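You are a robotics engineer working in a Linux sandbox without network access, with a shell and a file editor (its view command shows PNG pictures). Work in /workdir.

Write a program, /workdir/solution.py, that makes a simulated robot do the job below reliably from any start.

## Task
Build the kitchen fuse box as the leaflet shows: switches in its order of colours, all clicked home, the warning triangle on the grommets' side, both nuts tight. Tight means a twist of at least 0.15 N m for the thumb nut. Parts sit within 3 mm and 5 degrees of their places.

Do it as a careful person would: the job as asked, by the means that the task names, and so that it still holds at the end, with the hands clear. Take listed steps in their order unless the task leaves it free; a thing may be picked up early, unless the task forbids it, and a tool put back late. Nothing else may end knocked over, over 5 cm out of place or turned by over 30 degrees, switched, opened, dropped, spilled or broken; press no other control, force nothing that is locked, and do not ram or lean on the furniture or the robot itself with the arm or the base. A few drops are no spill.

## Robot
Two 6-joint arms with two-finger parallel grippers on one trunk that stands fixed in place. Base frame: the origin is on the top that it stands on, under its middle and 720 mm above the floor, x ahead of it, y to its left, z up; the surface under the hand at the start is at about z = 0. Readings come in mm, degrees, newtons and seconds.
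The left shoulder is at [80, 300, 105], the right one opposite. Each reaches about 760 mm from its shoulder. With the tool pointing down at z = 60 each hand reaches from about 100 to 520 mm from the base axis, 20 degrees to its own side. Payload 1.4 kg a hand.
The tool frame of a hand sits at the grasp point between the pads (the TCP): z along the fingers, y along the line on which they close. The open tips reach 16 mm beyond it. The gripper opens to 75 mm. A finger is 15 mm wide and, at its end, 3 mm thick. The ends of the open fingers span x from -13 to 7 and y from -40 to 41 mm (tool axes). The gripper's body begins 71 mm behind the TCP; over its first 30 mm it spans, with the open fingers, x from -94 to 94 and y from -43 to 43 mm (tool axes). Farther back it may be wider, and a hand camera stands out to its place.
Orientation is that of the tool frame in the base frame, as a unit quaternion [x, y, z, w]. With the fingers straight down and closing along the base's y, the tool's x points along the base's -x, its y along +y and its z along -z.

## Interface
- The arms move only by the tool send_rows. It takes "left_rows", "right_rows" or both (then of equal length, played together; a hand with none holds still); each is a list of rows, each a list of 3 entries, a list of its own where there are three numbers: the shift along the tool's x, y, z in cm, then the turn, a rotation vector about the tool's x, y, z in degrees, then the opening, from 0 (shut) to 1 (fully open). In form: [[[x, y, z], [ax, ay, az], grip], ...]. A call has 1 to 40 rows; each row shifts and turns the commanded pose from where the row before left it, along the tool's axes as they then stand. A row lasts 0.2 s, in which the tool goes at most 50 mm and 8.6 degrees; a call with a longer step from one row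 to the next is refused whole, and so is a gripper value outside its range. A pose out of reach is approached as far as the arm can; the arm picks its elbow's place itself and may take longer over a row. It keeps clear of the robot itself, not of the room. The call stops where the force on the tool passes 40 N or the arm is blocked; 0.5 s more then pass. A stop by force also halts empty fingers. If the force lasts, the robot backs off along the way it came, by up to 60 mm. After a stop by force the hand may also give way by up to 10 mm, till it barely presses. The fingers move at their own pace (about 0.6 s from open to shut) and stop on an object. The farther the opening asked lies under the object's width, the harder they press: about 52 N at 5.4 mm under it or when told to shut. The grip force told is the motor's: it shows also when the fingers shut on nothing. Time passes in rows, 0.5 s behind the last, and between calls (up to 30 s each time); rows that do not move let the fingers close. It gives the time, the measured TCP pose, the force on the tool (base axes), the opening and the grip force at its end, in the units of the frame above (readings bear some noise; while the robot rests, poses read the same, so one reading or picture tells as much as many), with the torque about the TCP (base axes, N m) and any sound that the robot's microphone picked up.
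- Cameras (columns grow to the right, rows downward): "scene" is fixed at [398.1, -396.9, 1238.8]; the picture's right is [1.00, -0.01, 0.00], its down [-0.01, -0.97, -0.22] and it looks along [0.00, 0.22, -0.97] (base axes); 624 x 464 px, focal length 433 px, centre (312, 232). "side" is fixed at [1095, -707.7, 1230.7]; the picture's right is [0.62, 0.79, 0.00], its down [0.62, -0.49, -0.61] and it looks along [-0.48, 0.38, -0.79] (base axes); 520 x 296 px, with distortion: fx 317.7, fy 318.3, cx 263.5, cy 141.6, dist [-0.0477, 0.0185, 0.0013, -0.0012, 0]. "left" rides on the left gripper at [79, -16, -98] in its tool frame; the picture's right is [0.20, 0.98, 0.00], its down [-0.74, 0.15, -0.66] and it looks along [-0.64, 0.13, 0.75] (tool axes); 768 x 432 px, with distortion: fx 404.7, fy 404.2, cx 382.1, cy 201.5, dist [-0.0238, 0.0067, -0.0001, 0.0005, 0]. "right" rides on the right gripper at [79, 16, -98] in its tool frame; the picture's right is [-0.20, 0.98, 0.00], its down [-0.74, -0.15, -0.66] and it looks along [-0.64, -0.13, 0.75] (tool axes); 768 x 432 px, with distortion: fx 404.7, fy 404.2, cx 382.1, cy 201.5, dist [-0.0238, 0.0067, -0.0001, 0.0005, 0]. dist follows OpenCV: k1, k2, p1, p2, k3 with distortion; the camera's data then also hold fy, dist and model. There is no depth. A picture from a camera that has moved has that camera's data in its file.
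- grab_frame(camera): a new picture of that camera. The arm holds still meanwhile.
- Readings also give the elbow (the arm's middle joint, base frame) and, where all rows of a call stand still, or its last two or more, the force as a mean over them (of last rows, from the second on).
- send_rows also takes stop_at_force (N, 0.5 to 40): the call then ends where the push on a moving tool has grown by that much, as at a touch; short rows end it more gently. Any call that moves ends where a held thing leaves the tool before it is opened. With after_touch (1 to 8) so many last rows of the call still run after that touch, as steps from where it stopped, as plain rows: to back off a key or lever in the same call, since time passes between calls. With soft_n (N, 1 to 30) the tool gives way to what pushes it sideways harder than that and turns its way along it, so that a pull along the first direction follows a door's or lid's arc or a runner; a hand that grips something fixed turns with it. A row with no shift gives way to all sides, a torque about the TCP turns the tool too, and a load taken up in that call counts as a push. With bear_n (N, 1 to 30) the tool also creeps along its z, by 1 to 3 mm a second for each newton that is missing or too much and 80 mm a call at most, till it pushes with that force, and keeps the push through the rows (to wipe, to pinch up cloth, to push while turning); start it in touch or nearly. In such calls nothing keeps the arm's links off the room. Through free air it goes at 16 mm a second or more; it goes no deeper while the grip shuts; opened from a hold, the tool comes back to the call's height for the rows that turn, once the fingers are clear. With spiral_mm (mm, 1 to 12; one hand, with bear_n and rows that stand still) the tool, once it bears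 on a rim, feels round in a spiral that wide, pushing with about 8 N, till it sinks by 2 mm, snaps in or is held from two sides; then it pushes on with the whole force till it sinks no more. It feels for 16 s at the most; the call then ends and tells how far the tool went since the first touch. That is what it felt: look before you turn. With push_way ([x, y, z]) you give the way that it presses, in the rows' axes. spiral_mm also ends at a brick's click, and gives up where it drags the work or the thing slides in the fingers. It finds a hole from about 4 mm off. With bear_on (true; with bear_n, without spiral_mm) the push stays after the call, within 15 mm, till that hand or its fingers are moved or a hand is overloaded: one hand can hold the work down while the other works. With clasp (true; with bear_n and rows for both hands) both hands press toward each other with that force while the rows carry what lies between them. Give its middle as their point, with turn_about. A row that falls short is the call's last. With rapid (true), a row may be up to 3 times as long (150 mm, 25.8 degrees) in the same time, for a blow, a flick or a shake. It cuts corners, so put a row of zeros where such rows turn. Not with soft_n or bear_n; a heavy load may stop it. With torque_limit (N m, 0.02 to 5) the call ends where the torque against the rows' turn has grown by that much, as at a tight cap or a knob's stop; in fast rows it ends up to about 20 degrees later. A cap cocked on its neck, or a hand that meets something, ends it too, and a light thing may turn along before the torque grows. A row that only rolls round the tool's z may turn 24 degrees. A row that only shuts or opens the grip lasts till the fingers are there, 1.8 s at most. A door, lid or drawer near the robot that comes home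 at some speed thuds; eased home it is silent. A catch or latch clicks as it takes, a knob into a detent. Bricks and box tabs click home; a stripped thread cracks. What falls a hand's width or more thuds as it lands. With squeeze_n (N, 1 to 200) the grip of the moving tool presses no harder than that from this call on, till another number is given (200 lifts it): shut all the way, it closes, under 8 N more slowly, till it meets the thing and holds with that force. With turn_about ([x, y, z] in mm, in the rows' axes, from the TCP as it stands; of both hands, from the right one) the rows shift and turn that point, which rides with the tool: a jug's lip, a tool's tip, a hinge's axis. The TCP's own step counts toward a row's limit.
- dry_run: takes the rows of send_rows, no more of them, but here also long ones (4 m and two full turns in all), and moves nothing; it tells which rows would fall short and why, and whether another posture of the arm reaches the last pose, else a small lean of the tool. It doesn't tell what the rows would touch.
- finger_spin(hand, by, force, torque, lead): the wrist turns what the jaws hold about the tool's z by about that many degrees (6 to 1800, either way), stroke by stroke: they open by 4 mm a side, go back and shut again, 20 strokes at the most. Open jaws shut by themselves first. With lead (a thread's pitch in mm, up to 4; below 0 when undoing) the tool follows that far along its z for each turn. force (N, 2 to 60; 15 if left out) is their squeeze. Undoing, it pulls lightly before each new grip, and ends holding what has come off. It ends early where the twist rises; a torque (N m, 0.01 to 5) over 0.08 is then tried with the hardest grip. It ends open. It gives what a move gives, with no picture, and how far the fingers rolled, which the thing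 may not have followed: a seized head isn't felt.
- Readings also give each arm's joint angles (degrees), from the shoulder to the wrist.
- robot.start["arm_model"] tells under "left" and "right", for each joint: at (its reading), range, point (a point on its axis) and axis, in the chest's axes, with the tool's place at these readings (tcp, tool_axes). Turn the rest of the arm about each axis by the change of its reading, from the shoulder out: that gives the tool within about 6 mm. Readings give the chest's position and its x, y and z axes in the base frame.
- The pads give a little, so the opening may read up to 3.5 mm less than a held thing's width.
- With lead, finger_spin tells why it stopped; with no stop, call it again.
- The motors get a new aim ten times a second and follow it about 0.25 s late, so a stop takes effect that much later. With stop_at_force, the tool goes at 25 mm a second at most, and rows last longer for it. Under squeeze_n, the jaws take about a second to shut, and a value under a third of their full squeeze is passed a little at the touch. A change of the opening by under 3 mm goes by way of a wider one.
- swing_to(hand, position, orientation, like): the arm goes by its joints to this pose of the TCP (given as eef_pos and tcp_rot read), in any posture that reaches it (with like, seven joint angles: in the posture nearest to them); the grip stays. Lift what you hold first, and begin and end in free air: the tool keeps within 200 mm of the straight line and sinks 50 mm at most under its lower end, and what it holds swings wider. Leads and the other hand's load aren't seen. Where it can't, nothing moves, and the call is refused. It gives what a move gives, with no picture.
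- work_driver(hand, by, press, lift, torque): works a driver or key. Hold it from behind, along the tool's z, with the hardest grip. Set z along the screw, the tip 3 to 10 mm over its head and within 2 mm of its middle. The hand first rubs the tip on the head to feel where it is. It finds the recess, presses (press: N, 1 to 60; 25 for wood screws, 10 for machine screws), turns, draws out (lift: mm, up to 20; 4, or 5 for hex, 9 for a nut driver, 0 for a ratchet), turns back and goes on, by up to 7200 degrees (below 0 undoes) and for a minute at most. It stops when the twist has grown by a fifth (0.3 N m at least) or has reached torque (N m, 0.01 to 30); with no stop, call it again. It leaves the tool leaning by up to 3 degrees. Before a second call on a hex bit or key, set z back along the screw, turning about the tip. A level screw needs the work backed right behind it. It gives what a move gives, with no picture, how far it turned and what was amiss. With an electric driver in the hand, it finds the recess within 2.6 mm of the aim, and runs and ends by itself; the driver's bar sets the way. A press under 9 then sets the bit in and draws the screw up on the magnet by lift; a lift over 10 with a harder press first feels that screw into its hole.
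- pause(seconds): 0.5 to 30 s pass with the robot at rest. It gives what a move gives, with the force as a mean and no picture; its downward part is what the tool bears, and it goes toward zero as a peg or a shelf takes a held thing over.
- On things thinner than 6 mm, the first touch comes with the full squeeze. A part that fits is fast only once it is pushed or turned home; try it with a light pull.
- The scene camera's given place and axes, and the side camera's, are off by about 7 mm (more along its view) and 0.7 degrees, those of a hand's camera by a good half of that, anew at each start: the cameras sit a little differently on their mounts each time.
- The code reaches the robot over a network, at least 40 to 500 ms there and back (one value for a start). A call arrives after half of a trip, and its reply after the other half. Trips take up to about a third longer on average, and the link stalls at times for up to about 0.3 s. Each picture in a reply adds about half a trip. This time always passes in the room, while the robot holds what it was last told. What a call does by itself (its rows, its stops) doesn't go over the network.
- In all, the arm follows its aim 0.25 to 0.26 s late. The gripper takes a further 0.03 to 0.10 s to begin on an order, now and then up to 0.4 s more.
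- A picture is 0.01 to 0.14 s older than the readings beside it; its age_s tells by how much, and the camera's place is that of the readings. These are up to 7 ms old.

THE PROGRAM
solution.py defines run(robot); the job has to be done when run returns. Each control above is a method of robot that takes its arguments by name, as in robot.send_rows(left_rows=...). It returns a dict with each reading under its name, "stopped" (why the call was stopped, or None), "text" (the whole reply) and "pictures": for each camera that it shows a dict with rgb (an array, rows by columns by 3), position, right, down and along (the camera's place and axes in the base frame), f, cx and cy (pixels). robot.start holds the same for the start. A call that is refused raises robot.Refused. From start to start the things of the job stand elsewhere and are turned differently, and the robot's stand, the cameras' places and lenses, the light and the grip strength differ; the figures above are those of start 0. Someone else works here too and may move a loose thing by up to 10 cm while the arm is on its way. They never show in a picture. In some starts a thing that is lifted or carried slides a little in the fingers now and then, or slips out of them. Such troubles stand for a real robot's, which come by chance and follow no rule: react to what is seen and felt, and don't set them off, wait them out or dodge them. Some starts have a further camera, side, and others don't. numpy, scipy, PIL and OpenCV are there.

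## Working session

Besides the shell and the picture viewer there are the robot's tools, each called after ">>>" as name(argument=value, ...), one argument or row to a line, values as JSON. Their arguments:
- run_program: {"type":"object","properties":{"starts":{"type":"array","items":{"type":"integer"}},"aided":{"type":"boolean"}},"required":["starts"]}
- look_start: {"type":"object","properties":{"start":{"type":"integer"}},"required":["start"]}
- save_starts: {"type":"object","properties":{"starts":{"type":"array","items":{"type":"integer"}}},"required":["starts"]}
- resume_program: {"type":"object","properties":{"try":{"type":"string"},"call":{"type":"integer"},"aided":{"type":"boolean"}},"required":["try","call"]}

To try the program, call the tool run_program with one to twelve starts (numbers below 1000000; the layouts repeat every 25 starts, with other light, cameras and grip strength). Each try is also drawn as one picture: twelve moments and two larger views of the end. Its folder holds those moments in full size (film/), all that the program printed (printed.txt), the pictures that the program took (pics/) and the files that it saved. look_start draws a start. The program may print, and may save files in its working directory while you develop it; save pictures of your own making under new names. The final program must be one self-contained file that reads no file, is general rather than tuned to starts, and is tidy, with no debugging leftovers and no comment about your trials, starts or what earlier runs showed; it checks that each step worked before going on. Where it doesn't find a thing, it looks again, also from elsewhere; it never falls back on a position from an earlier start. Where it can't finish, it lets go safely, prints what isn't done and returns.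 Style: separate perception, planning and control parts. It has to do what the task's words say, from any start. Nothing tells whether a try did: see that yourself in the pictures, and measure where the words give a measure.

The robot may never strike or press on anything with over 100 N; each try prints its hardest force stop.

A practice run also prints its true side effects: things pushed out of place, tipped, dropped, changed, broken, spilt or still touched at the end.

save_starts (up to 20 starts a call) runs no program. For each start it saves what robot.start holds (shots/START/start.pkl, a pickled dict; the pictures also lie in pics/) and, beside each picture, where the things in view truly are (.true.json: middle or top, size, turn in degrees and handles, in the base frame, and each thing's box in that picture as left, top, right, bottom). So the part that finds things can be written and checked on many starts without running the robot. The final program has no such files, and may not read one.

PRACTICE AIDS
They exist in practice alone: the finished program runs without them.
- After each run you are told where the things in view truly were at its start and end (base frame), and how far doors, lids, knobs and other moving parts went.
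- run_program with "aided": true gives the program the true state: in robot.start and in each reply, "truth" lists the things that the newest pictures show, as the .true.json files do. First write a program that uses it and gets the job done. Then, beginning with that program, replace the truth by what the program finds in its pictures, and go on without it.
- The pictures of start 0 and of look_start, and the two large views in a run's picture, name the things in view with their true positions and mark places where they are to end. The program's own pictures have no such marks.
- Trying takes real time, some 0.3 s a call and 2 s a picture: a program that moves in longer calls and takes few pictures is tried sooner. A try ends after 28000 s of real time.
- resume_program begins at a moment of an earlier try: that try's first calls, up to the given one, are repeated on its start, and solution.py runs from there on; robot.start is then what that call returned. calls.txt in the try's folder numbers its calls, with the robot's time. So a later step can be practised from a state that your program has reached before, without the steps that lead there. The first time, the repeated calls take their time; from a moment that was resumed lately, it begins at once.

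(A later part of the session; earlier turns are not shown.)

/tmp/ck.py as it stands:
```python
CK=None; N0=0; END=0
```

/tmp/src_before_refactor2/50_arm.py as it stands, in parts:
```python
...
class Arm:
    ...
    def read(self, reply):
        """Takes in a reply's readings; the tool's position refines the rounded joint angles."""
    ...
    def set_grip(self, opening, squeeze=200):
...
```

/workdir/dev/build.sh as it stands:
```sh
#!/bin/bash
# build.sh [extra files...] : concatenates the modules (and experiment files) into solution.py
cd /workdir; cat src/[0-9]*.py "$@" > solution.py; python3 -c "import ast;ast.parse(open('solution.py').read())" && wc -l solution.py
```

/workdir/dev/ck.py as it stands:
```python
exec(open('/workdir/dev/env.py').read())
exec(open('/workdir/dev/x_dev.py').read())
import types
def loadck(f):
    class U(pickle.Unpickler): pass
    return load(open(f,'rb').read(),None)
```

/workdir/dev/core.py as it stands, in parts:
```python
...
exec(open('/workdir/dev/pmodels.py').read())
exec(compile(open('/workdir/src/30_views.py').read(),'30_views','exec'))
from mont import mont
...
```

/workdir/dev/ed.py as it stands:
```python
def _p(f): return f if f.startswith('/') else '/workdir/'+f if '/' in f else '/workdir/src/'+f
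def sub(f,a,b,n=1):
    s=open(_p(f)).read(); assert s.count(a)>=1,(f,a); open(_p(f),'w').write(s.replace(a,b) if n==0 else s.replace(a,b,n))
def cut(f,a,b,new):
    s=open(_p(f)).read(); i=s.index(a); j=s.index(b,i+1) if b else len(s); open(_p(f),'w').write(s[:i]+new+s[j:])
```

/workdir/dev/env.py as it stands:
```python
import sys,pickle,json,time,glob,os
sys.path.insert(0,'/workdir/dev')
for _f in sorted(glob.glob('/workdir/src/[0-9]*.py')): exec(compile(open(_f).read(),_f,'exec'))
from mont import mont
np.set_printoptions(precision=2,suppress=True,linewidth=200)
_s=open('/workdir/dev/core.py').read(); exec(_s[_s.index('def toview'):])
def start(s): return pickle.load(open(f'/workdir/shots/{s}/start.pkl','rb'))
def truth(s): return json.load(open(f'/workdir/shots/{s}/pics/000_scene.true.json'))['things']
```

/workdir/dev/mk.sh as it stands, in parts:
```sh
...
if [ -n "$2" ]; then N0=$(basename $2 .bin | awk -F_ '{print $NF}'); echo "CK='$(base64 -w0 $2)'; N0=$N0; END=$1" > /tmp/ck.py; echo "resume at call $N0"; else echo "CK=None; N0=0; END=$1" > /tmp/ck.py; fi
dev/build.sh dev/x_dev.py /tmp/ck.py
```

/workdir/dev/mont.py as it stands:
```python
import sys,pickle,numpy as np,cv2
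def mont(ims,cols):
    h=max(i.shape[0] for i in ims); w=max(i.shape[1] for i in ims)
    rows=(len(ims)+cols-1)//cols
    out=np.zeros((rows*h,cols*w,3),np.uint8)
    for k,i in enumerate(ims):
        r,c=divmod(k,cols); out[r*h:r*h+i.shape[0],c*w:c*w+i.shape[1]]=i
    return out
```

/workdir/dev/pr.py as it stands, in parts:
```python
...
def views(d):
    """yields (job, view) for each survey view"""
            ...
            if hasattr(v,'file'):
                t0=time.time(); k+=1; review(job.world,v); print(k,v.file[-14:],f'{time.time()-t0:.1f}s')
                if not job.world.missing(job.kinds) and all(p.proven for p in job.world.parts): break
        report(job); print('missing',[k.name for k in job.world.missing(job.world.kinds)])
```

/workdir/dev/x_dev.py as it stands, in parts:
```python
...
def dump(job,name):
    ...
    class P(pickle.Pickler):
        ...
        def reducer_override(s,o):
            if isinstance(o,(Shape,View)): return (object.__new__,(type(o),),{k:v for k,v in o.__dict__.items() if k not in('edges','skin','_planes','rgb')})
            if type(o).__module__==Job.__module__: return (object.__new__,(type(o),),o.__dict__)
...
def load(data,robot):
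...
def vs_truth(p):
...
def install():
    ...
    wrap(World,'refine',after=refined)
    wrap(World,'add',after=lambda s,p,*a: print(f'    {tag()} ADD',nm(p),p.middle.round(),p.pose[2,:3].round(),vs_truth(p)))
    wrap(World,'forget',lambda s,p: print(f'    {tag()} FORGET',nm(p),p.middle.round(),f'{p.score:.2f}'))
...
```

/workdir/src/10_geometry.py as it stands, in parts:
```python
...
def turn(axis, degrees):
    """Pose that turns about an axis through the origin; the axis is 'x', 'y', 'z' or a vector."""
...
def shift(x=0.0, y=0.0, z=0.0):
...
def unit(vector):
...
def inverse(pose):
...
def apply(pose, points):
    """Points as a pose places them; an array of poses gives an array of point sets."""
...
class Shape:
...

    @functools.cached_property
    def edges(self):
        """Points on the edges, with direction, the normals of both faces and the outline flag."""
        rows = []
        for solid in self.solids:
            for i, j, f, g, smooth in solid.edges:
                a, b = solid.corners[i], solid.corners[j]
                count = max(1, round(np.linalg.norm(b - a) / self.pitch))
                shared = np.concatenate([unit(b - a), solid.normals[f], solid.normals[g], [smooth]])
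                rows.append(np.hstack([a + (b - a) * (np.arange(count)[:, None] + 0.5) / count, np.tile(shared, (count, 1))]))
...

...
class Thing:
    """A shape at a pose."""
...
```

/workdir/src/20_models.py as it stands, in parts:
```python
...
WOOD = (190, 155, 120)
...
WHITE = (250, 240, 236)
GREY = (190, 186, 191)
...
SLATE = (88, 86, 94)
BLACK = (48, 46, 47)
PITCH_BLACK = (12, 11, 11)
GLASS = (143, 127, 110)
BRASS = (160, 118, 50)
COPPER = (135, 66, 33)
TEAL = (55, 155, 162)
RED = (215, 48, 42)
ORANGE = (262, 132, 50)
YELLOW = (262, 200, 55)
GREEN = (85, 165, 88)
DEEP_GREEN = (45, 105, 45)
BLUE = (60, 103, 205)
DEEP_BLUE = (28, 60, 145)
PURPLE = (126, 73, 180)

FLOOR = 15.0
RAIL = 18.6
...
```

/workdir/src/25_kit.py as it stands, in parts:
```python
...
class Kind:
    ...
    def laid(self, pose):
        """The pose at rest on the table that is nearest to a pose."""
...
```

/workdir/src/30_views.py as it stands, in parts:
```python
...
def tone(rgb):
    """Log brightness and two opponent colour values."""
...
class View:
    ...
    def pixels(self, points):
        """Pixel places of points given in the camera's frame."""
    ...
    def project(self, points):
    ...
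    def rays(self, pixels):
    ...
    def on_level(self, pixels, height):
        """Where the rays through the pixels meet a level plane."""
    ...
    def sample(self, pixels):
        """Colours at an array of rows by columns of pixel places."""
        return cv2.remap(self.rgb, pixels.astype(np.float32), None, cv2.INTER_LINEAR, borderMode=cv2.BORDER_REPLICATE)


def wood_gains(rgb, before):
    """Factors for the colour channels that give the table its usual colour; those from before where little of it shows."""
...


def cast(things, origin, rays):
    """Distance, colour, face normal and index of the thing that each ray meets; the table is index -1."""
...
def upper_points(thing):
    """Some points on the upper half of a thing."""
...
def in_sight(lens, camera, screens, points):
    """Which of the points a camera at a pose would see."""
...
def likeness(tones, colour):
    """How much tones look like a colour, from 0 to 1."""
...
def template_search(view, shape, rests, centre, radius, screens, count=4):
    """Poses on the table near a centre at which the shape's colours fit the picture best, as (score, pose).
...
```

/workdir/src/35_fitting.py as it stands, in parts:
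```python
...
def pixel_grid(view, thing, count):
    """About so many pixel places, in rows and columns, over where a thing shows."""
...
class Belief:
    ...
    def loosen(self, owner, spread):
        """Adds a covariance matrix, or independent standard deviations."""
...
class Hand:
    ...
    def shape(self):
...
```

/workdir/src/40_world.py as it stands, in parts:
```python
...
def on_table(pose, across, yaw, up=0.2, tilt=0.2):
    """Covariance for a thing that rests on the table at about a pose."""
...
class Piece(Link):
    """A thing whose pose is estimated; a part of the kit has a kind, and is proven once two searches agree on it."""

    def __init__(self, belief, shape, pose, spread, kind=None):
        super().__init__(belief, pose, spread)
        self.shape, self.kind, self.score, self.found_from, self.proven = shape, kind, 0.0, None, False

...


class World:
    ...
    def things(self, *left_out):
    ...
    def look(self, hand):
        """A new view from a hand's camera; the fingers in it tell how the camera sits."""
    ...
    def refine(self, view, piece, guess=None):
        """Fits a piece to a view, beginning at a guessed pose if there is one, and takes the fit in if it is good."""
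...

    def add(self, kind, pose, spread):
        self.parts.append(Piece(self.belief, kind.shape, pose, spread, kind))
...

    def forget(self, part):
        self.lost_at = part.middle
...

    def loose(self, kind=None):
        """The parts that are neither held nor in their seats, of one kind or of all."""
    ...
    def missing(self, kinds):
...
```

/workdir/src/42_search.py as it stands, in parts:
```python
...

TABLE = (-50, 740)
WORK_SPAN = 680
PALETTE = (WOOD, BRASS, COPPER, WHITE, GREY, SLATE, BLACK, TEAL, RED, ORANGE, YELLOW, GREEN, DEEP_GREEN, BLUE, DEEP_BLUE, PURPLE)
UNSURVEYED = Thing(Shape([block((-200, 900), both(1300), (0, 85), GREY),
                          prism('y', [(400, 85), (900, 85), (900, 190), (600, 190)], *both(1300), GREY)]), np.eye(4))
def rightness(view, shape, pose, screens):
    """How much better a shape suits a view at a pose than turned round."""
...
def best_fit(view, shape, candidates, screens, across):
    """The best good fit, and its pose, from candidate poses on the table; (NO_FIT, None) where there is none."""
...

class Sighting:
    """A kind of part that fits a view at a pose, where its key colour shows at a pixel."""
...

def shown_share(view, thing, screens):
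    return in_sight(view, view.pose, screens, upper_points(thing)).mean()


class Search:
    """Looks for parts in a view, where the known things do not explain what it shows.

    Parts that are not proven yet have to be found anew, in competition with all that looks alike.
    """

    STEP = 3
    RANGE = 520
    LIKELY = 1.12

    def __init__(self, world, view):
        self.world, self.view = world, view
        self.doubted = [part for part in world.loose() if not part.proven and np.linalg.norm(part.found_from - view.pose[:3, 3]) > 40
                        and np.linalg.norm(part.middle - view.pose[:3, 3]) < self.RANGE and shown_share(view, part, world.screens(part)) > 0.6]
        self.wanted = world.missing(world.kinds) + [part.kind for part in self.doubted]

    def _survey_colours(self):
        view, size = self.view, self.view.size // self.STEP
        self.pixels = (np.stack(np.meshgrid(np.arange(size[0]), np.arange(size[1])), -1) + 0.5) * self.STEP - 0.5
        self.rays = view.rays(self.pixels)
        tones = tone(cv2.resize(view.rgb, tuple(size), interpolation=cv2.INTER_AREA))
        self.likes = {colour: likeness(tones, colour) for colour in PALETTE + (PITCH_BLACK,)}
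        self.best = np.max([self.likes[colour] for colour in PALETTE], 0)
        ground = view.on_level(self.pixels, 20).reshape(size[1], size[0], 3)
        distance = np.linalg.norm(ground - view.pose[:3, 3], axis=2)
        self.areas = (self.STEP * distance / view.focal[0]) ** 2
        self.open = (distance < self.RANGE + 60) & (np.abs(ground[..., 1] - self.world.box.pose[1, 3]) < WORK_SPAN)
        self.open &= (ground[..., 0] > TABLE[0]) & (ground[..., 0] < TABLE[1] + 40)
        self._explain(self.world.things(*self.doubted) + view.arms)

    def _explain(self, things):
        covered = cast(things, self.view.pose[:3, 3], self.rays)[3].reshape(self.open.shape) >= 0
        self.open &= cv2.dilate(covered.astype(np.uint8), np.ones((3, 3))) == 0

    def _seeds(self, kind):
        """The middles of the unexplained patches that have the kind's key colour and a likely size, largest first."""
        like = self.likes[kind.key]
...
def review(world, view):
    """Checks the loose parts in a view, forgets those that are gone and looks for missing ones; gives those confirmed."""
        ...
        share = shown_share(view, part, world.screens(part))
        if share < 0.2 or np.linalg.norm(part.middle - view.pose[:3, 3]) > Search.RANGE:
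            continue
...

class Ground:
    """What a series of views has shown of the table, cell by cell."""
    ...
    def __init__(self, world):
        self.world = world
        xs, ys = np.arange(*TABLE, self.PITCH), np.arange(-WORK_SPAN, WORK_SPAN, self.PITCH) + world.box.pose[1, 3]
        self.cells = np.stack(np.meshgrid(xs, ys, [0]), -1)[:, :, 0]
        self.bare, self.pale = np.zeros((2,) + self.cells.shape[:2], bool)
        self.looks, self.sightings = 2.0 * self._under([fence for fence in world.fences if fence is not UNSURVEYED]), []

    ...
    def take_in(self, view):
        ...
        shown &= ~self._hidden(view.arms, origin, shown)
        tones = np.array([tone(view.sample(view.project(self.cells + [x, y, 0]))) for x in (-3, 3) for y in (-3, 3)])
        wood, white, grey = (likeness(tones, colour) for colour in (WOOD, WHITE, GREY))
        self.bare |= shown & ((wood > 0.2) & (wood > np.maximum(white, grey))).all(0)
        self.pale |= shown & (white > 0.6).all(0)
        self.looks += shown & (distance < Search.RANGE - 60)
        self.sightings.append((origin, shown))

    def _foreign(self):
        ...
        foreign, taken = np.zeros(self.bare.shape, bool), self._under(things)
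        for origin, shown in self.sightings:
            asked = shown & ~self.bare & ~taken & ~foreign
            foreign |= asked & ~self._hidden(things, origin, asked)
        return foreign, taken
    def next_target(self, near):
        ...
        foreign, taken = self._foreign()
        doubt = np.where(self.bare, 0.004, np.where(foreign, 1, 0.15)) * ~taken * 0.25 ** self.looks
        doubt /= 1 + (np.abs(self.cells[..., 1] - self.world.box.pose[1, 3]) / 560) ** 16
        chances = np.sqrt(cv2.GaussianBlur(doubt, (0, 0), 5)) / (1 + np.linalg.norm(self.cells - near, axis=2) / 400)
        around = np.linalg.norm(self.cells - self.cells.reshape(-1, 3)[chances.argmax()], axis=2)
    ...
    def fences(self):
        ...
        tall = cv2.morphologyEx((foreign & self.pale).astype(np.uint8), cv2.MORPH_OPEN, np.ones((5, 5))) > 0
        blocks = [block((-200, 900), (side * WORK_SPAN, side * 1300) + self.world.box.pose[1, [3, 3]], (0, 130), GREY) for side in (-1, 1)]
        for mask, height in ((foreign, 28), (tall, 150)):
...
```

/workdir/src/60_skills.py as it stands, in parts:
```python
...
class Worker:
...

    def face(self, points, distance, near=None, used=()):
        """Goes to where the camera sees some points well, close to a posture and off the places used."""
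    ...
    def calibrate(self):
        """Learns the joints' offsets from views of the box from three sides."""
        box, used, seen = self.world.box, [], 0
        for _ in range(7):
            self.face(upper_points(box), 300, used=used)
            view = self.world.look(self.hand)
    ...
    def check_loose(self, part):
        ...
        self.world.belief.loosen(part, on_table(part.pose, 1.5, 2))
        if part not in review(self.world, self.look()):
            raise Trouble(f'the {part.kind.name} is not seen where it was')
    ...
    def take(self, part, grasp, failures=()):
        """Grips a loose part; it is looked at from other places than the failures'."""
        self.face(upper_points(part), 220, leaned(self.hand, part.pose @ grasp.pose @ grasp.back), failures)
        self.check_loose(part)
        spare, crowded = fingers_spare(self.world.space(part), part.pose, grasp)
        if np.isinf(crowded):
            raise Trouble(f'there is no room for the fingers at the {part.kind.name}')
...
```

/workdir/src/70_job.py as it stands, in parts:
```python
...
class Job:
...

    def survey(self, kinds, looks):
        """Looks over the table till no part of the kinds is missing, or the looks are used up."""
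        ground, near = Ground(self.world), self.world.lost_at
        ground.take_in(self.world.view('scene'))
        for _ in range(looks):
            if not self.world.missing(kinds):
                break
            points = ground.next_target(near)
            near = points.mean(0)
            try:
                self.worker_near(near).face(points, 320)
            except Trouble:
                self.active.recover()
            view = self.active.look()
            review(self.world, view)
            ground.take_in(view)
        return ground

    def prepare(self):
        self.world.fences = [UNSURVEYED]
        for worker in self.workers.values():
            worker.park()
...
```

```bash
cd /workdir; export OMP_NUM_THREADS=1 OPENBLAS_NUM_THREADS=1; cat > /tmp/t2.py <<'E'
exec(open('/workdir/dev/env.py').read())
B=pickle.load(open('/workdir/dev/boxes.pkl','rb'))
from collections import defaultdict
R=defaultdict(list)
for s in range(25):
    for t in truth(s): R[t['name']].append(np.r_[np.array(t['centre'][:2])-B[s][:2,3],t['tilt'],t['centre'][2]])
for k,v in R.items():
    v=np.array(v); print(f'{k:24s}',len(v),v.min(0)[:2].round(),v.max(0)[:2].round(),'tilts',sorted(set(v[:,2])),(v[:,2]>45).sum(),sorted(set(v[:,3])))
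E
python3 /tmp/t2.py
```

```text
busbar comb              25 [-283.  -39.] [219. 509.] tilts [np.float64(2.0), np.float64(90.0)] 24 [np.float64(5.0), np.float64(15.0)]
cable grommet            50 [-288. -438.] [134. 207.] tilts [np.float64(0.0)] 0 [np.float64(10.0)]
fuse box cover           25 [ 104. -442.] [ 301. -276.] tilts [np.float64(0.0)] 0 [np.float64(34.0)]
red main switch          25 [-121.  190.] [352. 524.] tilts [np.float64(0.0)] 0 [np.float64(41.0)]
surge protector base     25 [-243.  125.] [313. 537.] tilts [np.float64(0.0), np.float64(90.0)] 1 [np.float64(9.0), np.float64(29.0)]
black leakage switch     25 [-186.  351.] [261. 521.] tilts [np.float64(0.0)] 0 [np.float64(41.0)]
purple hob breaker       25 [-92. 167.] [ 93. 299.] tilts [np.float64(0.0)] 0 [np.float64(41.0)]
blue oven breaker        25 [-58. 140.] [ 98. 197.] tilts [np.float64(0.0)] 0 [np.float64(41.0)]
yellow socket breaker    25 [-99. 281.] [100. 434.] tilts [np.float64(0.0)] 0 [np.float64(41.0)]
orange fridge breaker    25 [-20. 182.] [ 92. 268.] tilts [np.float64(0.0)] 0 [np.float64(41.0)]
green light breaker      25 [-10. 231.] [148. 386.] tilts [np.float64(0.0)] 0 [np.float64(41.0)]
surge cartridge          25 [-218.  104.] [272. 524.] tilts [np.float64(0.0)] 0 [np.float64(12.0)]
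blue neutral bar         25 [-238. -194.] [115. 515.] tilts [np.float64(0.0)] 0 [np.float64(12.0)]
green earth bar          25 [-241.   -7.] [204. 484.] tilts [np.float64(0.0)] 0 [np.float64(12.0)]
clear window             25 [-213. -428.] [  66. -159.] tilts [np.float64(0.0)] 0 [np.float64(9.0)]
```

```bash
cd /workdir; export OMP_NUM_THREADS=1 OPENBLAS_NUM_THREADS=1; python3 - <<'E'
exec(open('/workdir/dev/ed.py').read())
sub('42_search.py','''TABLE = (-50, 740)
WORK_SPAN = 680
PALETTE = (WOOD, BRASS, COPPER, WHITE, GREY, SLATE, BLACK, TEAL, RED, ORANGE, YELLOW, GREEN, DEEP_GREEN, BLUE, DEEP_BLUE, PURPLE)
''','''WORK_AREA = np.array([380, 680])
''')
sub('20_models.py','PURPLE = (126, 73, 180)\n','PURPLE = (126, 73, 180)\nPALETTE = (WOOD, BRASS, COPPER, WHITE, GREY, SLATE, BLACK, TEAL, RED, ORANGE, YELLOW, GREEN, DEEP_GREEN, BLUE, DEEP_BLUE, PURPLE)\n')
sub('30_views.py','''def wood_gains(''','''    @functools.cached_property
    def bareness(self):
        """For each pixel, the distance to the nearest one that does not show the bare table."""
        tones = tone(cv2.blur(self.rgb, (2, 2)))
        rivals = np.max([likeness(tones, colour) for colour in (WHITE, GREY, SLATE, BRASS, YELLOW, ORANGE)], 0)
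        return cv2.distanceTransform((likeness(tones, WOOD) > np.maximum(rivals, 0.2)).astype(np.uint8), cv2.DIST_L2, 3)


def wood_gains(''')
sub('30_views.py','''borderMode=cv2.BORDER_REPLICATE)


    @functools''','''borderMode=cv2.BORDER_REPLICATE)

    @functools''')
cut('42_search.py','class Sighting:','class Ground:','''def shown_share(view, thing, screens):
    return in_sight(view, view.pose, screens, upper_points(thing)).mean()


def see_through(view, thing):
    """Share of a thing's place in a view that shows the bare table, though the thing should hide it."""
    offset = thing.middle - view.pose[:3, 3]
    if offset @ view.pose[:3, 2] < 0.5 * np.linalg.norm(offset):
        return 0.0
    grid = pixel_grid(view, thing, 900)
    _, colour, _, owner = cast([thing], view.pose[:3, 3], view.rays(grid))
    opaque = (owner == 0) & (colour != WOOD).any(1) & (colour != GLASS).any(1)
    columns, rows = grid.reshape(-1, 2)[opaque].astype(int).T
    return float((view.bareness[rows, columns] > 1.2 + 3 * view.focal[0] / np.linalg.norm(offset)).sum() / (opaque.sum() + 40))


class Sighting(Thing):
    """A kind of part that fits a view at a pose, where its key colour shows at a pixel."""

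    def __init__(self, kind, seed, fit, pose):
        super().__init__(kind.shape, pose)
        self.kind, self.seed, self.score = kind, seed, merit(kind, pose, fit)

    def clashes(self, thing):
        return any(b.shape.distance(apply(inverse(b.pose) @ a.pose, a.shape.skin)).min() < -4 for a, b in ((self, thing), (thing, self)))


def merit(kind, pose, fit):
    """A fit's score, with some doubt about parts that would have been knocked over."""
    return fit.score - 0.12 * (pose[2, 2] < 0.7 and not kind.holder) if fit.good else 0.0


class Review:
    """Checks the loose parts in a view, forgets those that are gone and looks for those that are missing.

    A part that fits badly or is not proven yet has to compete with all that looks alike. A new part must not stand
    where one of the witnesses, which are earlier views, shows the bare table.
    """

    STEP = 3
    RANGE = 520
    LIKELY = 1.12

    def __init__(self, world, view, witnesses=()):
        self.world, self.view, self.witnesses, self.origin = world, view, [view, *witnesses], view.pose[:3, 3]
        self.confirmed, self.doubted = [], {}
        for part in sorted(world.loose(), key=self._distance):
            self._check(part)
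        self.wanted = world.missing(world.kinds) + [part.kind for part in self.doubted]
        if self.wanted:
            self._search()
        for part, score in self.doubted.items():
            part.proven |= score > 0
            part.score -= 0.2 * (score == 0 and shown_share(view, part, world.screens(part)) > 0.6)
            if part.score < self.LIKELY - 0.05:
                world.forget(part)
        self.confirmed = [part for part in self.confirmed if part in world.parts]

    def _distance(self, thing):
        return np.linalg.norm(thing.middle - self.origin)

    def _check(self, part):
        world, view = self.world, self.view
        share = shown_share(view, part, world.screens(part))
        if share < 0.2 or self._distance(part) > self.RANGE:
            return
        fit = world.refine(view, part)
        if not fit.good and share > 0.5:
            world.belief.loosen(part, on_table(part.pose, 4, 5))
            fit = world.refine(view, part)
        if rightness(view, part.shape, part.pose, world.screens(part)) < -0.15 if fit.good else see_through(view, part) > 0.2:
            return world.forget(part)
        if fit.good:
            self.confirmed.append(part)
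        score = merit(part.kind, part.pose, fit)
        anew = not part.proven and unit(part.middle - self.origin) @ part.first_ray < 0.975
        if share > 0.6:
            part.score = max(part.score, score)
            part.proven |= anew and score > 1.65
            if not fit.good or anew and not part.proven:
                self.doubted[part] = score

    def _search(self):
        view, size = self.view, self.view.size // self.STEP
        self.pixels = (np.stack(np.meshgrid(np.arange(size[0]), np.arange(size[1])), -1) + 0.5) * self.STEP - 0.5
        self.rays = view.rays(self.pixels)
        tones = tone(cv2.resize(view.rgb, tuple(size), interpolation=cv2.INTER_AREA))
        self.likes = {colour: likeness(tones, colour) for colour in PALETTE + (PITCH_BLACK,)}
        self.best = np.max([self.likes[colour] for colour in PALETTE], 0)
        ground = view.on_level(self.pixels, 20).reshape(size[1], size[0], 3)
        distance = np.linalg.norm(ground - self.origin, axis=2)
        self.areas = (self.STEP * distance / view.focal[0]) ** 2
        self.open = (distance < self.RANGE + 60) & (np.abs(ground[..., :2] - self.world.box.pose[:2, 3]) < WORK_AREA + 50).all(2)
        self._explain(self.world.things(*self.doubted) + view.arms)
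        for family in ('bright', 'dark', 'pale'):
            if any(kind.family == family for kind in self.wanted):
                for sighting in self._sightings([kind for kind in self.world.kinds if kind.family == family]):
                    self._adopt(sighting)
            self._explain([part for part, score in self.doubted.items() if part.kind.family == family and score])

    def _explain(self, things):
        covered = cast(things, self.origin, self.rays)[3].reshape(self.open.shape) >= 0
        self.open &= cv2.dilate(covered.astype(np.uint8), np.ones((3, 3))) == 0

    def _seeds(self, kind):
        """The middles of the unexplained patches that have the kind's key colour and a likely size, largest first."""
        like = self.likes[kind.key]
        count, labels = cv2.connectedComponents((self.open & (like > 0.45) & (like > 0.7 * self.best)).astype(np.uint8))
        areas = np.bincount(labels.ravel(), self.areas.ravel())
        likely = [label for label in range(1, count) if 0.12 < areas[label] / kind.key_area < 5]
        return [self.pixels[labels == label].mean(0) for label in sorted(likely, key=lambda label: -areas[label])[:4]]

    def _sighting(self, kind, seed):
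        rivals = [part for part, score in self.doubted.items() if not score or cast([part], self.origin, self.view.rays(seed))[3][0] == 0]
        screens, found = self.world.screens(*rivals), []
        for rest in kind.rests:
            anchor = apply(rest, kind.key_point)
            yaws = range(0, 360 // len(kind.twins) if rest is kind.rests[0] else 360, 12)
            found += template_search(self.view, kind.shape, [turn('z', yaw) @ shift(*-anchor[:2]) @ rest for yaw in yaws],
                                     self.view.on_level(seed, anchor[2])[0, :2], 24, screens, 2)
        found = [(score, pose) for score, pose in sorted(found, key=lambda result: -result[0])
                 if score > 0.3 and self._possible(Thing(kind.shape, pose), screens, 0.25)]
        fit, pose = best_fit(self.view, kind.shape, [pose for score, pose in found[:3] if score > 0.75 * found[0][0]], screens, 4)
        sighting = fit.good and Sighting(kind, seed, fit, pose)
        return sighting if sighting and sighting.score > self.LIKELY and self._possible(Thing(kind.shape, kind.laid(pose)), screens, 0.12) else None

    def _possible(self, thing, screens, tolerance):
        return ((np.abs(thing.middle - self.world.box.middle)[:2] < WORK_AREA).all() and shown_share(self.view, thing, screens) > 0.45
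                and all(see_through(witness, thing) < tolerance for witness in self.witnesses))

    def _sightings(self, rivals):
        """Sightings of the wanted kinds among some rivals, and of the other rivals at the same places; the best first."""
        found = []
        for kind in sorted(rivals, key=lambda kind: kind not in self.wanted):
            for seed in self._seeds(kind):
                near = [other for other in found if np.linalg.norm(other.seed - seed) * self._distance(other) < 22 * self.view.focal[0]]
                if (near or kind in self.wanted) and not any(other.kind is kind and other.score > 1.45 for other in near):
                    found += filter(None, [self._sighting(kind, seed)])
        return sorted(found, key=lambda sighting: -sighting.score)

    def _adopt(self, sighting):
        """Adds a part for a sighting, in the place of less likely ones if need be."""
        world, kind = self.world, sighting.kind
        losers = [part for part in self.doubted if sighting.clashes(part)]
        if any(self.doubted[part] > sighting.score - 0.06 for part in losers) or any(map(sighting.clashes, world.things(*self.doubted))):
            return
        if not world.missing([kind]) and not any(part.kind is kind for part in losers):
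            losers += sorted(world.loose(kind), key=lambda part: part.score)[:1]
            if not losers or losers[-1].kind is not kind or losers[-1].score > sighting.score - 0.06:
                return
        for part in losers:
            world.forget(part)
            self.doubted.pop(part, None)
        part = world.add(kind, kind.laid(sighting.pose), 10, sighting.score, unit(sighting.middle - self.origin))
        if not world.refine(self.view, part, sighting.pose).good:
            return world.forget(part)
        self._explain([part])
        if kind.holder and part.pose[2, 2] > 0.9 and world.missing([kind.holder]):
            world.add(kind.holder, kind.holder.laid(part.pose), 3, part.score, part.first_ray)


''')
cut('40_world.py','    def add(','    def forget','''    def add(self, kind, pose, doubt, score, ray):
        part = Piece(self.belief, kind.shape, pose, on_table(pose, doubt, doubt), kind)
        part.score, part.first_ray = score, ray
        self.parts.append(part)
        return part

''')
sub('40_world.py','self.found_from, self.proven','self.first_ray, self.proven')
sub('40_world.py','''"""A thing whose pose is estimated; a part of the kit has a kind, and is proven once two searches agree on it."""''','''"""A thing whose pose is estimated.

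    A part of the kit has a kind and a score for how well it has fitted; it is proven once it has been confirmed
    along another ray than the first.
    """''')
sub('42_search.py','''        xs, ys = np.arange(*TABLE, self.PITCH), np.arange(-WORK_SPAN, WORK_SPAN, self.PITCH) + world.box.pose[1, 3]
''','''        xs, ys = (middle + np.arange(-half, half + 1, self.PITCH) for middle, half in zip(world.box.middle, WORK_AREA))
''')
sub('42_search.py','Search.RANGE','Review.RANGE')
sub('42_search.py','(side * WORK_SPAN, side * 1300)','(side * WORK_AREA[1], side * 1300)')
sub('42_search.py','''        tones = np.array([tone(view.sample(view.project(self.cells + [x, y, 0]))) for x in (-3, 3) for y in (-3, 3)])
        wood, white, grey = (likeness(tones, colour) for colour in (WOOD, WHITE, GREY))
        self.bare |= shown & ((wood > 0.2) & (wood > np.maximum(white, grey))).all(0)
        self.pale |= shown & (white > 0.6).all(0)
''','''        self.bare |= shown & (cv2.remap(view.bareness, pixels.astype(np.float32), None, cv2.INTER_NEAREST) > 4 * view.focal[0] / distance)
        self.pale |= shown & (likeness(tone(view.sample(pixels)), WHITE) > 0.6)
''')
sub('42_search.py','''        self.sightings.append((origin, shown))''','''        self.views[view] = shown''')
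sub('42_search.py','self.looks, self.sightings = 2.0 * self._under([fence for fence in world.fences if fence is not UNSURVEYED]), []','self.looks, self.views = 2.0 * self._under([fence for fence in world.fences if fence is not UNSURVEYED]), {}')
sub('42_search.py','''        for origin, shown in self.sightings:
''','''        for view, shown in self.views.items():
''')
sub('42_search.py','self._hidden(things, origin, asked)','self._hidden(things, view.pose[:3, 3], asked)')
sub('42_search.py','''        doubt = np.where(self.bare, 0.004, np.where(foreign, 1, 0.15)) * ~taken * 0.25 ** self.looks
''','''        doubt = np.where(self.bare, 0.004, np.where(foreign, 1, 0.15)) * ~taken * 0.25 ** self.looks
        doubt = np.maximum(doubt, self._under([part for part in self.world.loose() if not part.proven]) * 0.5 ** self.looks)
''')
sub('60_skills.py','''        if part not in review(self.world, self.look()):''','''        if part not in Review(self.world, self.look()).confirmed:''')
sub('60_skills.py','''failures)
        self.check_loose(part)
''','''failures)
        part.proven, part.first_ray = False, np.zeros(3)
        self.check_loose(part)
''')
cut('70_job.py','    def survey(','    def prepare','''    def survey(self, kinds, looks):
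        """Looks over the table till all parts of the kinds are found and proven, or the looks are used up."""
        ground, near = Ground(self.world), self.world.lost_at
        ground.take_in(self.world.view('scene'))
        for _ in range(looks):
            if not self.world.missing(kinds) and all(part.proven for part in self.world.loose() if part.kind in kinds):
                break
            points = ground.next_target(near)
            near = points.mean(0)
            try:
                worker = self.worker_near(near)
                worker.narrow()
                worker.face(points, 320, used=[view.pose[:3, 3] for view in ground.views])
            except Trouble:
                self.active.recover()
            view = self.active.look()
            Review(self.world, view, ground.views)
            ground.take_in(view)
        return ground

''')
sub('60_skills.py','''    def face(self''','''    def narrow(self):
        """Brings the empty fingers together, so that they hide less of the camera's picture."""
        if self.hand.opening > 8:
            self.arm.set_grip(5)

    def face(self''')
sub('60_skills.py','''        box, used, seen = self.world.box, [], 0
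''','''        box, used, seen = self.world.box, [], 0
        self.narrow()
''')
sub('dev/pr.py',"review(job.world,v);","Review(job.world,v,W);")
sub('dev/pr.py',"        k=0\n","        k=0; W=[]\n")
sub('dev/pr.py',"job.world.parts): break\n","job.world.parts): break\n            W.append(v)\n")
sub('dev/x_dev.py',"p.pose[2,:3].round(),vs_truth(p)))","p.pose[2,:3].round(),f'{p.score:.2f}',vs_truth(p)))")
sub('dev/x_dev.py',"('edges','skin','_planes','rgb')","('edges','skin','_planes','rgb','bareness')")
E
time python3 dev/pr.py runs/026_start0 | cut -c1-130 | grep -v "^[0-9]" | head -70
```

```text
    [34 t=0] ADD yellow breaker [358. 208.  40.] [0. 0. 1.] 1.57 est-true [-2.7 -5.3 -1.3] yaw -1.1 tilt 0
    [34 t=0] ADD orange breaker [348.  46.  40.] [0. 0. 1.] 1.55 est-true [-1.2 -2.1 -1.3] yaw -0.6 tilt 0
    [34 t=0] ADD purple breaker [353.  97.  40.] [0. 0. 1.] 1.47 est-true [-1.6 -2.1 -1.2] yaw -0.2 tilt 0
    [34 t=0] ADD blue breaker [297. -13.  40.] [0. 0. 1.] 1.47 est-true [-1.3 -1.5 -1.2] yaw -0.5 tilt 0
    [34 t=0] ADD green breaker [396. 147.  40.] [0. 0. 1.] 1.46 est-true [-0.9 -1.6 -1.3] yaw -0.0 tilt 0
    [34 t=0] ADD surge protector base [576. 150.  28.] [0. 0. 1.] 1.38 est-true [127.3 -81.8  -0.5] yaw 58.8 tilt 0
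    [39 t=0] ADD surge cartridge [235. 177.  12.] [0. 0. 1.] 1.69 est-true [-2.  -2.1  0. ] yaw -0.3 tilt 0
    [39 t=0] ADD green earth bar [525. 285.  11.] [0. 0. 1.] 1.28 est-true [-0.5 -1.5 -0.8] yaw 1.3 tilt 0
    [39 t=0] FORGET surge protector base [580. 154.  29.] 1.38
    [39 t=0] ADD surge protector base [449. 230.  28.] [0. 0. 1.] 1.69 est-true [-0.5 -2.4 -0.5] yaw -0.1 tilt 0
    [42 t=0] ADD red main switch [588. 157.  40.] [0. 0. 1.] 1.55 est-true [-1.1 -2.2 -1.2] yaw 0.6 tilt 0
    [56 t=0] ADD fuse box cover [ 623. -470.   34.] [0. 0. 1.] 1.42 est-true [ 0.2 -0.5 -0.3] yaw 0.1 tilt 0
    [62 t=0] ADD blue neutral bar [ 304. -386.   11.] [0. 0. 1.] 1.24 est-true [-0.5  0.6 -0.9] yaw 0.5 tilt 0
    [62 t=0] ADD clear window [ 388. -568.    6.] [0. 0. 1.] 1.92 est-true [-0.4  0.4 -2.5] yaw -0.0 tilt 0
    [66 t=0] ADD thumb nut [ 178. -439.    9.] [0. 0. 1.] 1.69 
    [66 t=0] ADD cable grommet [ 188. -357.   10.] [0. 0. 1.] 1.61 est-true [1.3 1.1 0.1] yaw 0.2 tilt 0
    [66 t=0] ADD thumb nut [ 187. -523.    9.] [0. 0. 1.] 1.45 
    [84 t=0] ADD cable grommet [ 176. -252.   10.] [0. 0. 1.] 1.40 est-true [-2.  -3.8  0.2] yaw 7.5 tilt 0
  PART yellow breaker [359. 209.  40.] 1.57 True est-true [-2.1 -4.  -1.4] yaw -0.2 tilt 0
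  PART orange breaker [347.  43.  40.] 1.62 True est-true [-1.7 -5.1 -1. ] yaw -0.2 tilt 0
  PART purple breaker [353.  94.  40.] 1.63 True est-true [-2.1 -4.6 -1.1] yaw 0.1 tilt 0
  PART blue breaker [296. -17.  40.] 1.65 True est-true [-1.8 -4.9 -0.6] yaw -0.2 tilt 0
  PART green breaker [395. 145.  40.] 1.67 True est-true [-1.8 -4.1 -1.2] yaw 0.7 tilt 0
  PART surge cartridge [234. 174.  12.] 1.77 True est-true [-2.7 -5.  -0.2] yaw -0.1 tilt 0
  PART green earth bar [524. 283.  11.] 1.37 True est-true [-2.2 -3.6 -1.2] yaw 0.3 tilt 0
  PART surge protector base [447. 228.  28.] 1.69 True est-true [-1.9 -4.3 -0.5] yaw -0.4 tilt 0
  PART red main switch [587. 155.  40.] 1.55 True est-true [-1.6 -4.  -1. ] yaw 0.3 tilt 0
  PART fuse box cover [ 623. -467.   34.] 1.47 False est-true [-0.   1.5 -0.4] yaw 0.3 tilt 0
  PART blue neutral bar [ 305. -388.   11.] 1.24 False est-true [ 0.1 -0.8 -0.9] yaw 0.1 tilt 0
  PART clear window [ 390. -569.    7.] 1.92 False est-true [ 1.5 -0.7 -2.3] yaw 0.0 tilt 0
  PART thumb nut [ 178. -438.    9.] 1.76 False 
  PART cable grommet [ 188. -357.   10.] 1.65 False est-true [1.4 1.5 0.2] yaw 0.2 tilt 0
  PART thumb nut [ 187. -521.    9.] 1.50 False 
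  PART cable grommet [ 176. -254.   10.] 1.40 False est-true [-2.  -5.7  0.2] yaw 5.7 tilt 0
  stands [array([ 463., -133.])] fences 0
missing ['black leakage switch', 'busbar comb', 'comb holder']
real	1m48.268s
user	1m44.871s
sys	0m1.483s
```

```bash
cd /workdir; ls; wc -l src/*.py dev/*.py; cat dev/mk.sh; cat dev/x_dev.py; ls runs | tail -5
```

```text
dev
pics
runs
shots
solution.py
src
start0
view
    14 src/00_head.py
   229 src/10_geometry.py
    82 src/15_kinematics.py
   197 src/20_models.py
   184 src/25_kit.py
   280 src/30_views.py
   288 src/35_fitting.py
   130 src/40_world.py
   277 src/42_search.py
   170 src/45_space.py
    37 src/46_looking.py
   242 src/47_transfer.py
   176 src/50_arm.py
   306 src/60_skills.py
   207 src/70_job.py
    14 dev/aim.py
    59 dev/ba.py
    29 dev/base.py
    21 dev/cam.py
     6 dev/ck.py
    22 dev/core.py
    52 dev/crop.py
    63 dev/dims.py
     5 dev/ed.py
     8 dev/env.py
    40 dev/fitkin.py
    27 dev/kin.py
    56 dev/lib.py
    13 dev/maps.py
     8 dev/mont.py
    91 dev/pmodels.py
    47 dev/pr.py
     8 dev/rec.py
    25 dev/replay.py
   129 dev/sfm.py
     7 dev/sfm2.py
    12 dev/show.py
    15 dev/t1.py
    15 dev/t10.py
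    36 dev/t11.py
    11 dev/t12.py
    36 dev/t13.py
    30 dev/t2.py
    27 dev/t3.py
    20 dev/t4.py
    22 dev/t5.py
    11 dev/t6.py
    29 dev/t7.py
    10 dev/t8.py
    24 dev/t9.py
    21 dev/tdiag.py
    45 dev/tp.py
    25 dev/x1.py
     7 dev/x2.py
    34 dev/x3.py
    34 dev/x4.py
    35 dev/x5.py
   106 dev/x_dev.py
    75 dev/x_h.py
    19 dev/x_rec.py
  4248 total
#!/bin/bash
# mk.sh END [checkpoint.bin]
cd /workdir
if [ -n "$2" ]; then N0=$(basename $2 .bin | awk -F_ '{print $NF}'); echo "CK='$(base64 -w0 $2)'; N0=$N0; END=$1" > /tmp/ck.py; echo "resume at call $N0"; else echo "CK=None; N0=0; END=$1" > /tmp/ck.py; fi
dev/build.sh dev/x_dev.py /tmp/ck.py

# ---------------- development wrapper (not part of the final program) ----------------
import pickle, time, io, base64, zlib, traceback, sys
np.set_printoptions(precision=2,suppress=True,linewidth=200)
def fmt(t): return np.round(np.array(t)*[1,1,1,57.3,57.3,57.3],2)
class Rec:
    def __init__(s,r): s.r=r; s.start=r.start; s.Refused=r.Refused; s.log=[('start',{},r.start,None)]; s.n=0; s.t=0; s.truth=r.start.get('truth'); s.wall=0; s.seen=list(s.truth or [])
    def __getattr__(s,n):
        f=getattr(s.r,n)
        def call(**k):
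            t0=time.time()
            try: o=f(**k)
            except s.Refused as e: s.n+=1; s.log.append((n,k,'refused',s.n)); print('REFUSED',n,e); raise
            s.wall+=time.time()-t0; s.n+=1; s.t=o.get('t',s.t)
            s.log.append((n,k,{a:b for a,b in o.items() if a!='pictures'},s.n))
            if n=='grab_frame':
                s.truth=o.get('truth')
                for t in s.truth or []: s.seen=[u for u in s.seen if not(u['name']==t['name'] and (t['name'] not in('thumb nut','cable grommet') or np.linalg.norm(np.subtract(u['centre'],t['centre']))<15))]+[t]
            extra=[l for l in o['text'].split('\n') if not l.startswith(('t:','left_','right_','chest','truth'))]
            if n not in('send_rows','grab_frame','swing_to') or o.get('stopped') or o.get('heard') or 'out of reach' in o['text']: print(f'    [{s.n}] {n}',{a:b for a,b in k.items() if 'rows' not in a},o.get('stopped'),o.get('heard'),[e[:300] for e in extra[:4]])
            return o
        return call
    def save(s): pickle.dump(s.log,open('log.pkl','wb'))
G=globals(); D={}
def named(job):
    t={'robot':job.world.robot}
    for k,v in G.items():
        if isinstance(v,type) and v.__module__==Job.__module__: t['c'+k]=v
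    for k in [s.kind for s in job.seats]+[s.kind.holder for s in job.seats if s.kind.holder]: t['k'+k.name]=k; t['s'+k.name]=k.shape
    return t
def dump(job,name):
    ids={id(v):k for k,v in named(job).items()}
    class P(pickle.Pickler):
        def persistent_id(s,o): return ids.get(id(o))
        def reducer_override(s,o):
            if isinstance(o,(Shape,View)): return (object.__new__,(type(o),),{k:v for k,v in o.__dict__.items() if k not in('edges','skin','_planes','rgb','bareness')})
            if type(o).__module__==Job.__module__: return (object.__new__,(type(o),),o.__dict__)
            return NotImplemented
    b=io.BytesIO(); P(b).dump(job); open(name,'wb').write(zlib.compress(b.getvalue()))
def load(data,robot):
    class J: pass
    j=J(); j.seats=leaflet_seats(); j.world=J(); j.world.robot=robot; t=named(j)
    class U(pickle.Unpickler):
        def persistent_load(s,k): return t[k]
    job=U(io.BytesIO(zlib.decompress(data))).load()
    for s,f in zip(job.seats,j.seats): s.__dict__.update({k:v for k,v in f.__dict__.items() if k not in('part','home')}); s.__dict__.setdefault('home',s.part is not None)
    return job
def wrap(cls,name,before=None,after=None):
    f=getattr(cls,name)
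    def g(s,*a,**k):
        if before: before(s,*a,**k)
        r=f(s,*a,**k)
        if after: after(s,r,*a,**k)
        return r
    setattr(cls,name,g)
def nm(p): return p.kind.name if p.kind else 'box' if p is D['job'].world.box else 'scenery'
def match(kind,name): return kind.name==name or (kind.name.endswith('breaker') and name.startswith(kind.name.split()[0]) and name.endswith('breaker'))
def vs_truth(p):
    ts=[t for t in D['r'].seen if p.kind and match(p.kind,t['name'])]
    if not ts: return ''
    t=min(ts,key=lambda t:np.linalg.norm(p.middle-t['centre'])); return f"est-true {(p.middle-t['centre']).round(1)} yaw {(yaw_of(p.pose)-t['yaw']+90)%180-90:.1f} tilt {t['tilt']}"
def tag(): return f"[{D['r'].n} t={D['r'].t:.0f}]"
def state(w):
    tg=D.get('target'); rp=w.arm.reply
    off=fmt(to_twist(inverse(w.world.box.pose@shift(*tg[:3,3]))@w.load.pose@inverse(shift(*-tg[:3,3])@tg))) if w.load and tg is not None else ''
    return f"{tag()} off {off} F {rp[w.hand.side+'_contact_force']} w {w.hand.opening} {w.arm.heard}"
def wk(arm): return D['job'].workers[arm.hand]
def install():
    def refined(s,r,v,p,*a,**k):
        if r.size and not(r.good and (D.get('quiet') or (p.parent is None and p is not D.get('part')))): print(f'    {tag()} fit',nm(p),r,fmt(r.twist),'' if r.good else 'BAD',vs_truth(p))
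    wrap(World,'refine',after=refined)
    wrap(World,'add',after=lambda s,p,*a: print(f'    {tag()} ADD',nm(p),p.middle.round(),p.pose[2,:3].round(),f'{p.score:.2f}',vs_truth(p)))
    wrap(World,'forget',lambda s,p: print(f'    {tag()} FORGET',nm(p),p.middle.round(),f'{p.score:.2f}'))
    wrap(Job,'survey',lambda s,k,n: print(f'  {tag()} survey',n,[k.name for k in s.world.missing(k)][:5]),lambda s,r,k,n: print(f'  {tag()} surveyed, missing',[k.name for k in s.world.missing(s.world.kinds)],f"wall {time.time()-D['t0']:.0f} robot {D['r'].wall:.0f}"))
    wrap(Ground,'next_target',after=lambda s,r,*a: print(f'    {tag()} target',r.mean(0).round()))
    wrap(Worker,'calibrate',after=lambda s,r: print(f'  {tag()} calibrated',s.hand.offset.value,s.world.box.pose[:3,3],f'{yaw_of(s.world.box.pose):.1f}'))
    wrap(Worker,'take',lambda s,p,g,*a: (D.update(target=None,part=p),print(f'  {tag()} take {nm(p)} {p.middle.round()} {s.hand.side} slant {g.slant:.0f} width {g.width} at {g.pose[:3,3]}')),lambda s,r,p,g,*a: print(f'  {tag()} width {s.hand.opening}'))
    wrap(Worker,'insert',lambda s,seat,t: (D.update(target=t),print(f'  {tag()} insert')),lambda s,r,seat,t: print(f'  {tag()} SEATED',seat.kind.name,seat.home,fmt(seat.miss(seat.part.local))))
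    wrap(Worker,'set_down',lambda s,pl: (D.update(target=None),print(f'  {tag()} set down at',pl[:3,3],pl[2,:3])))
    wrap(Worker,'drag',lambda s,pl: print(f'  {tag()} drag to',pl[:3,3],yaw_of(pl)))
    wrap(Worker,'inspect',after=lambda s,r,seat: print(f'  {tag()} MISS',seat.kind.name,seat.home,None if r is None else fmt(r)))
    wrap(Worker,'press',lambda s,seat,a: print(f'  {tag()} press',s.hand.side))
    wrap(Worker,'tighten',lambda s,seat,g: print(f'  {tag()} tighten',s.hand.side,f'{g.slant:.0f}'))
    wrap(Arm,'settle',after=lambda s,r,*a: print(f'    settled {r:.2f}',state(wk(s))))
    wrap(Arm,'push',after=lambda s,r,p,f,*a: print(f'    push {f}',state(wk(s))))
    wrap(Arm,'sweep',after=lambda s,r,p,*a: print(f'    sweep {len(p)} tight {r} M',s.reply[s.side+'_moment'],'j6 %.0f'%s.hand.joints[5],s.reply[s.side+'_grasp_force'],state(wk(s))))
    wrap(Job,'fill',lambda s,seat,*a: (dump(s,f"ck_{s.seats.index(seat)}_{D['r'].n+D.get('n0',0)}.bin"),print(f"{tag()} === seat {s.seats.index(seat)} {seat.kind.name} wall {time.time()-D['t0']:.0f} robot {D['r'].wall:.0f}")))
def begin(robot,ck=None,n0=0):
    r=Rec(robot); D.update(r=r,t0=time.time(),n0=n0); install()
    D['job']=job=load(base64.b64decode(ck),r) if ck else Job(r)
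    return job,r
def report(job):
    for p in job.world.parts: print('  PART',nm(p),p.middle.round(),f'{p.score:.2f}',p.proven,vs_truth(p))
    print('  stands',[t.pose[:2,3].round() for t in job.world.scenery],'fences',len(job.world.fences))
def run(robot):
    job,r=begin(robot,CK,N0)
    try:
        try:
            if not CK: D['quiet']=1; job.prepare(); D['quiet']=0; report(job)
            for seat in job.seats[:END]:
                if seat not in job.done: job.fill(seat)
            dump(job,f"ck_{END}_{r.n+N0}.bin")
        except Trouble as trouble: print(f'Stopped, as {trouble}.')
        if END>=18: job.finish()
    except Exception: traceback.print_exc(file=sys.stdout)
    finally: print(tag(),f"wall {time.time()-D['t0']:.0f} robot {D['r'].wall:.0f}"); r.save()
022_start0
023_start0
024_start0
025_start0
026_start0
```

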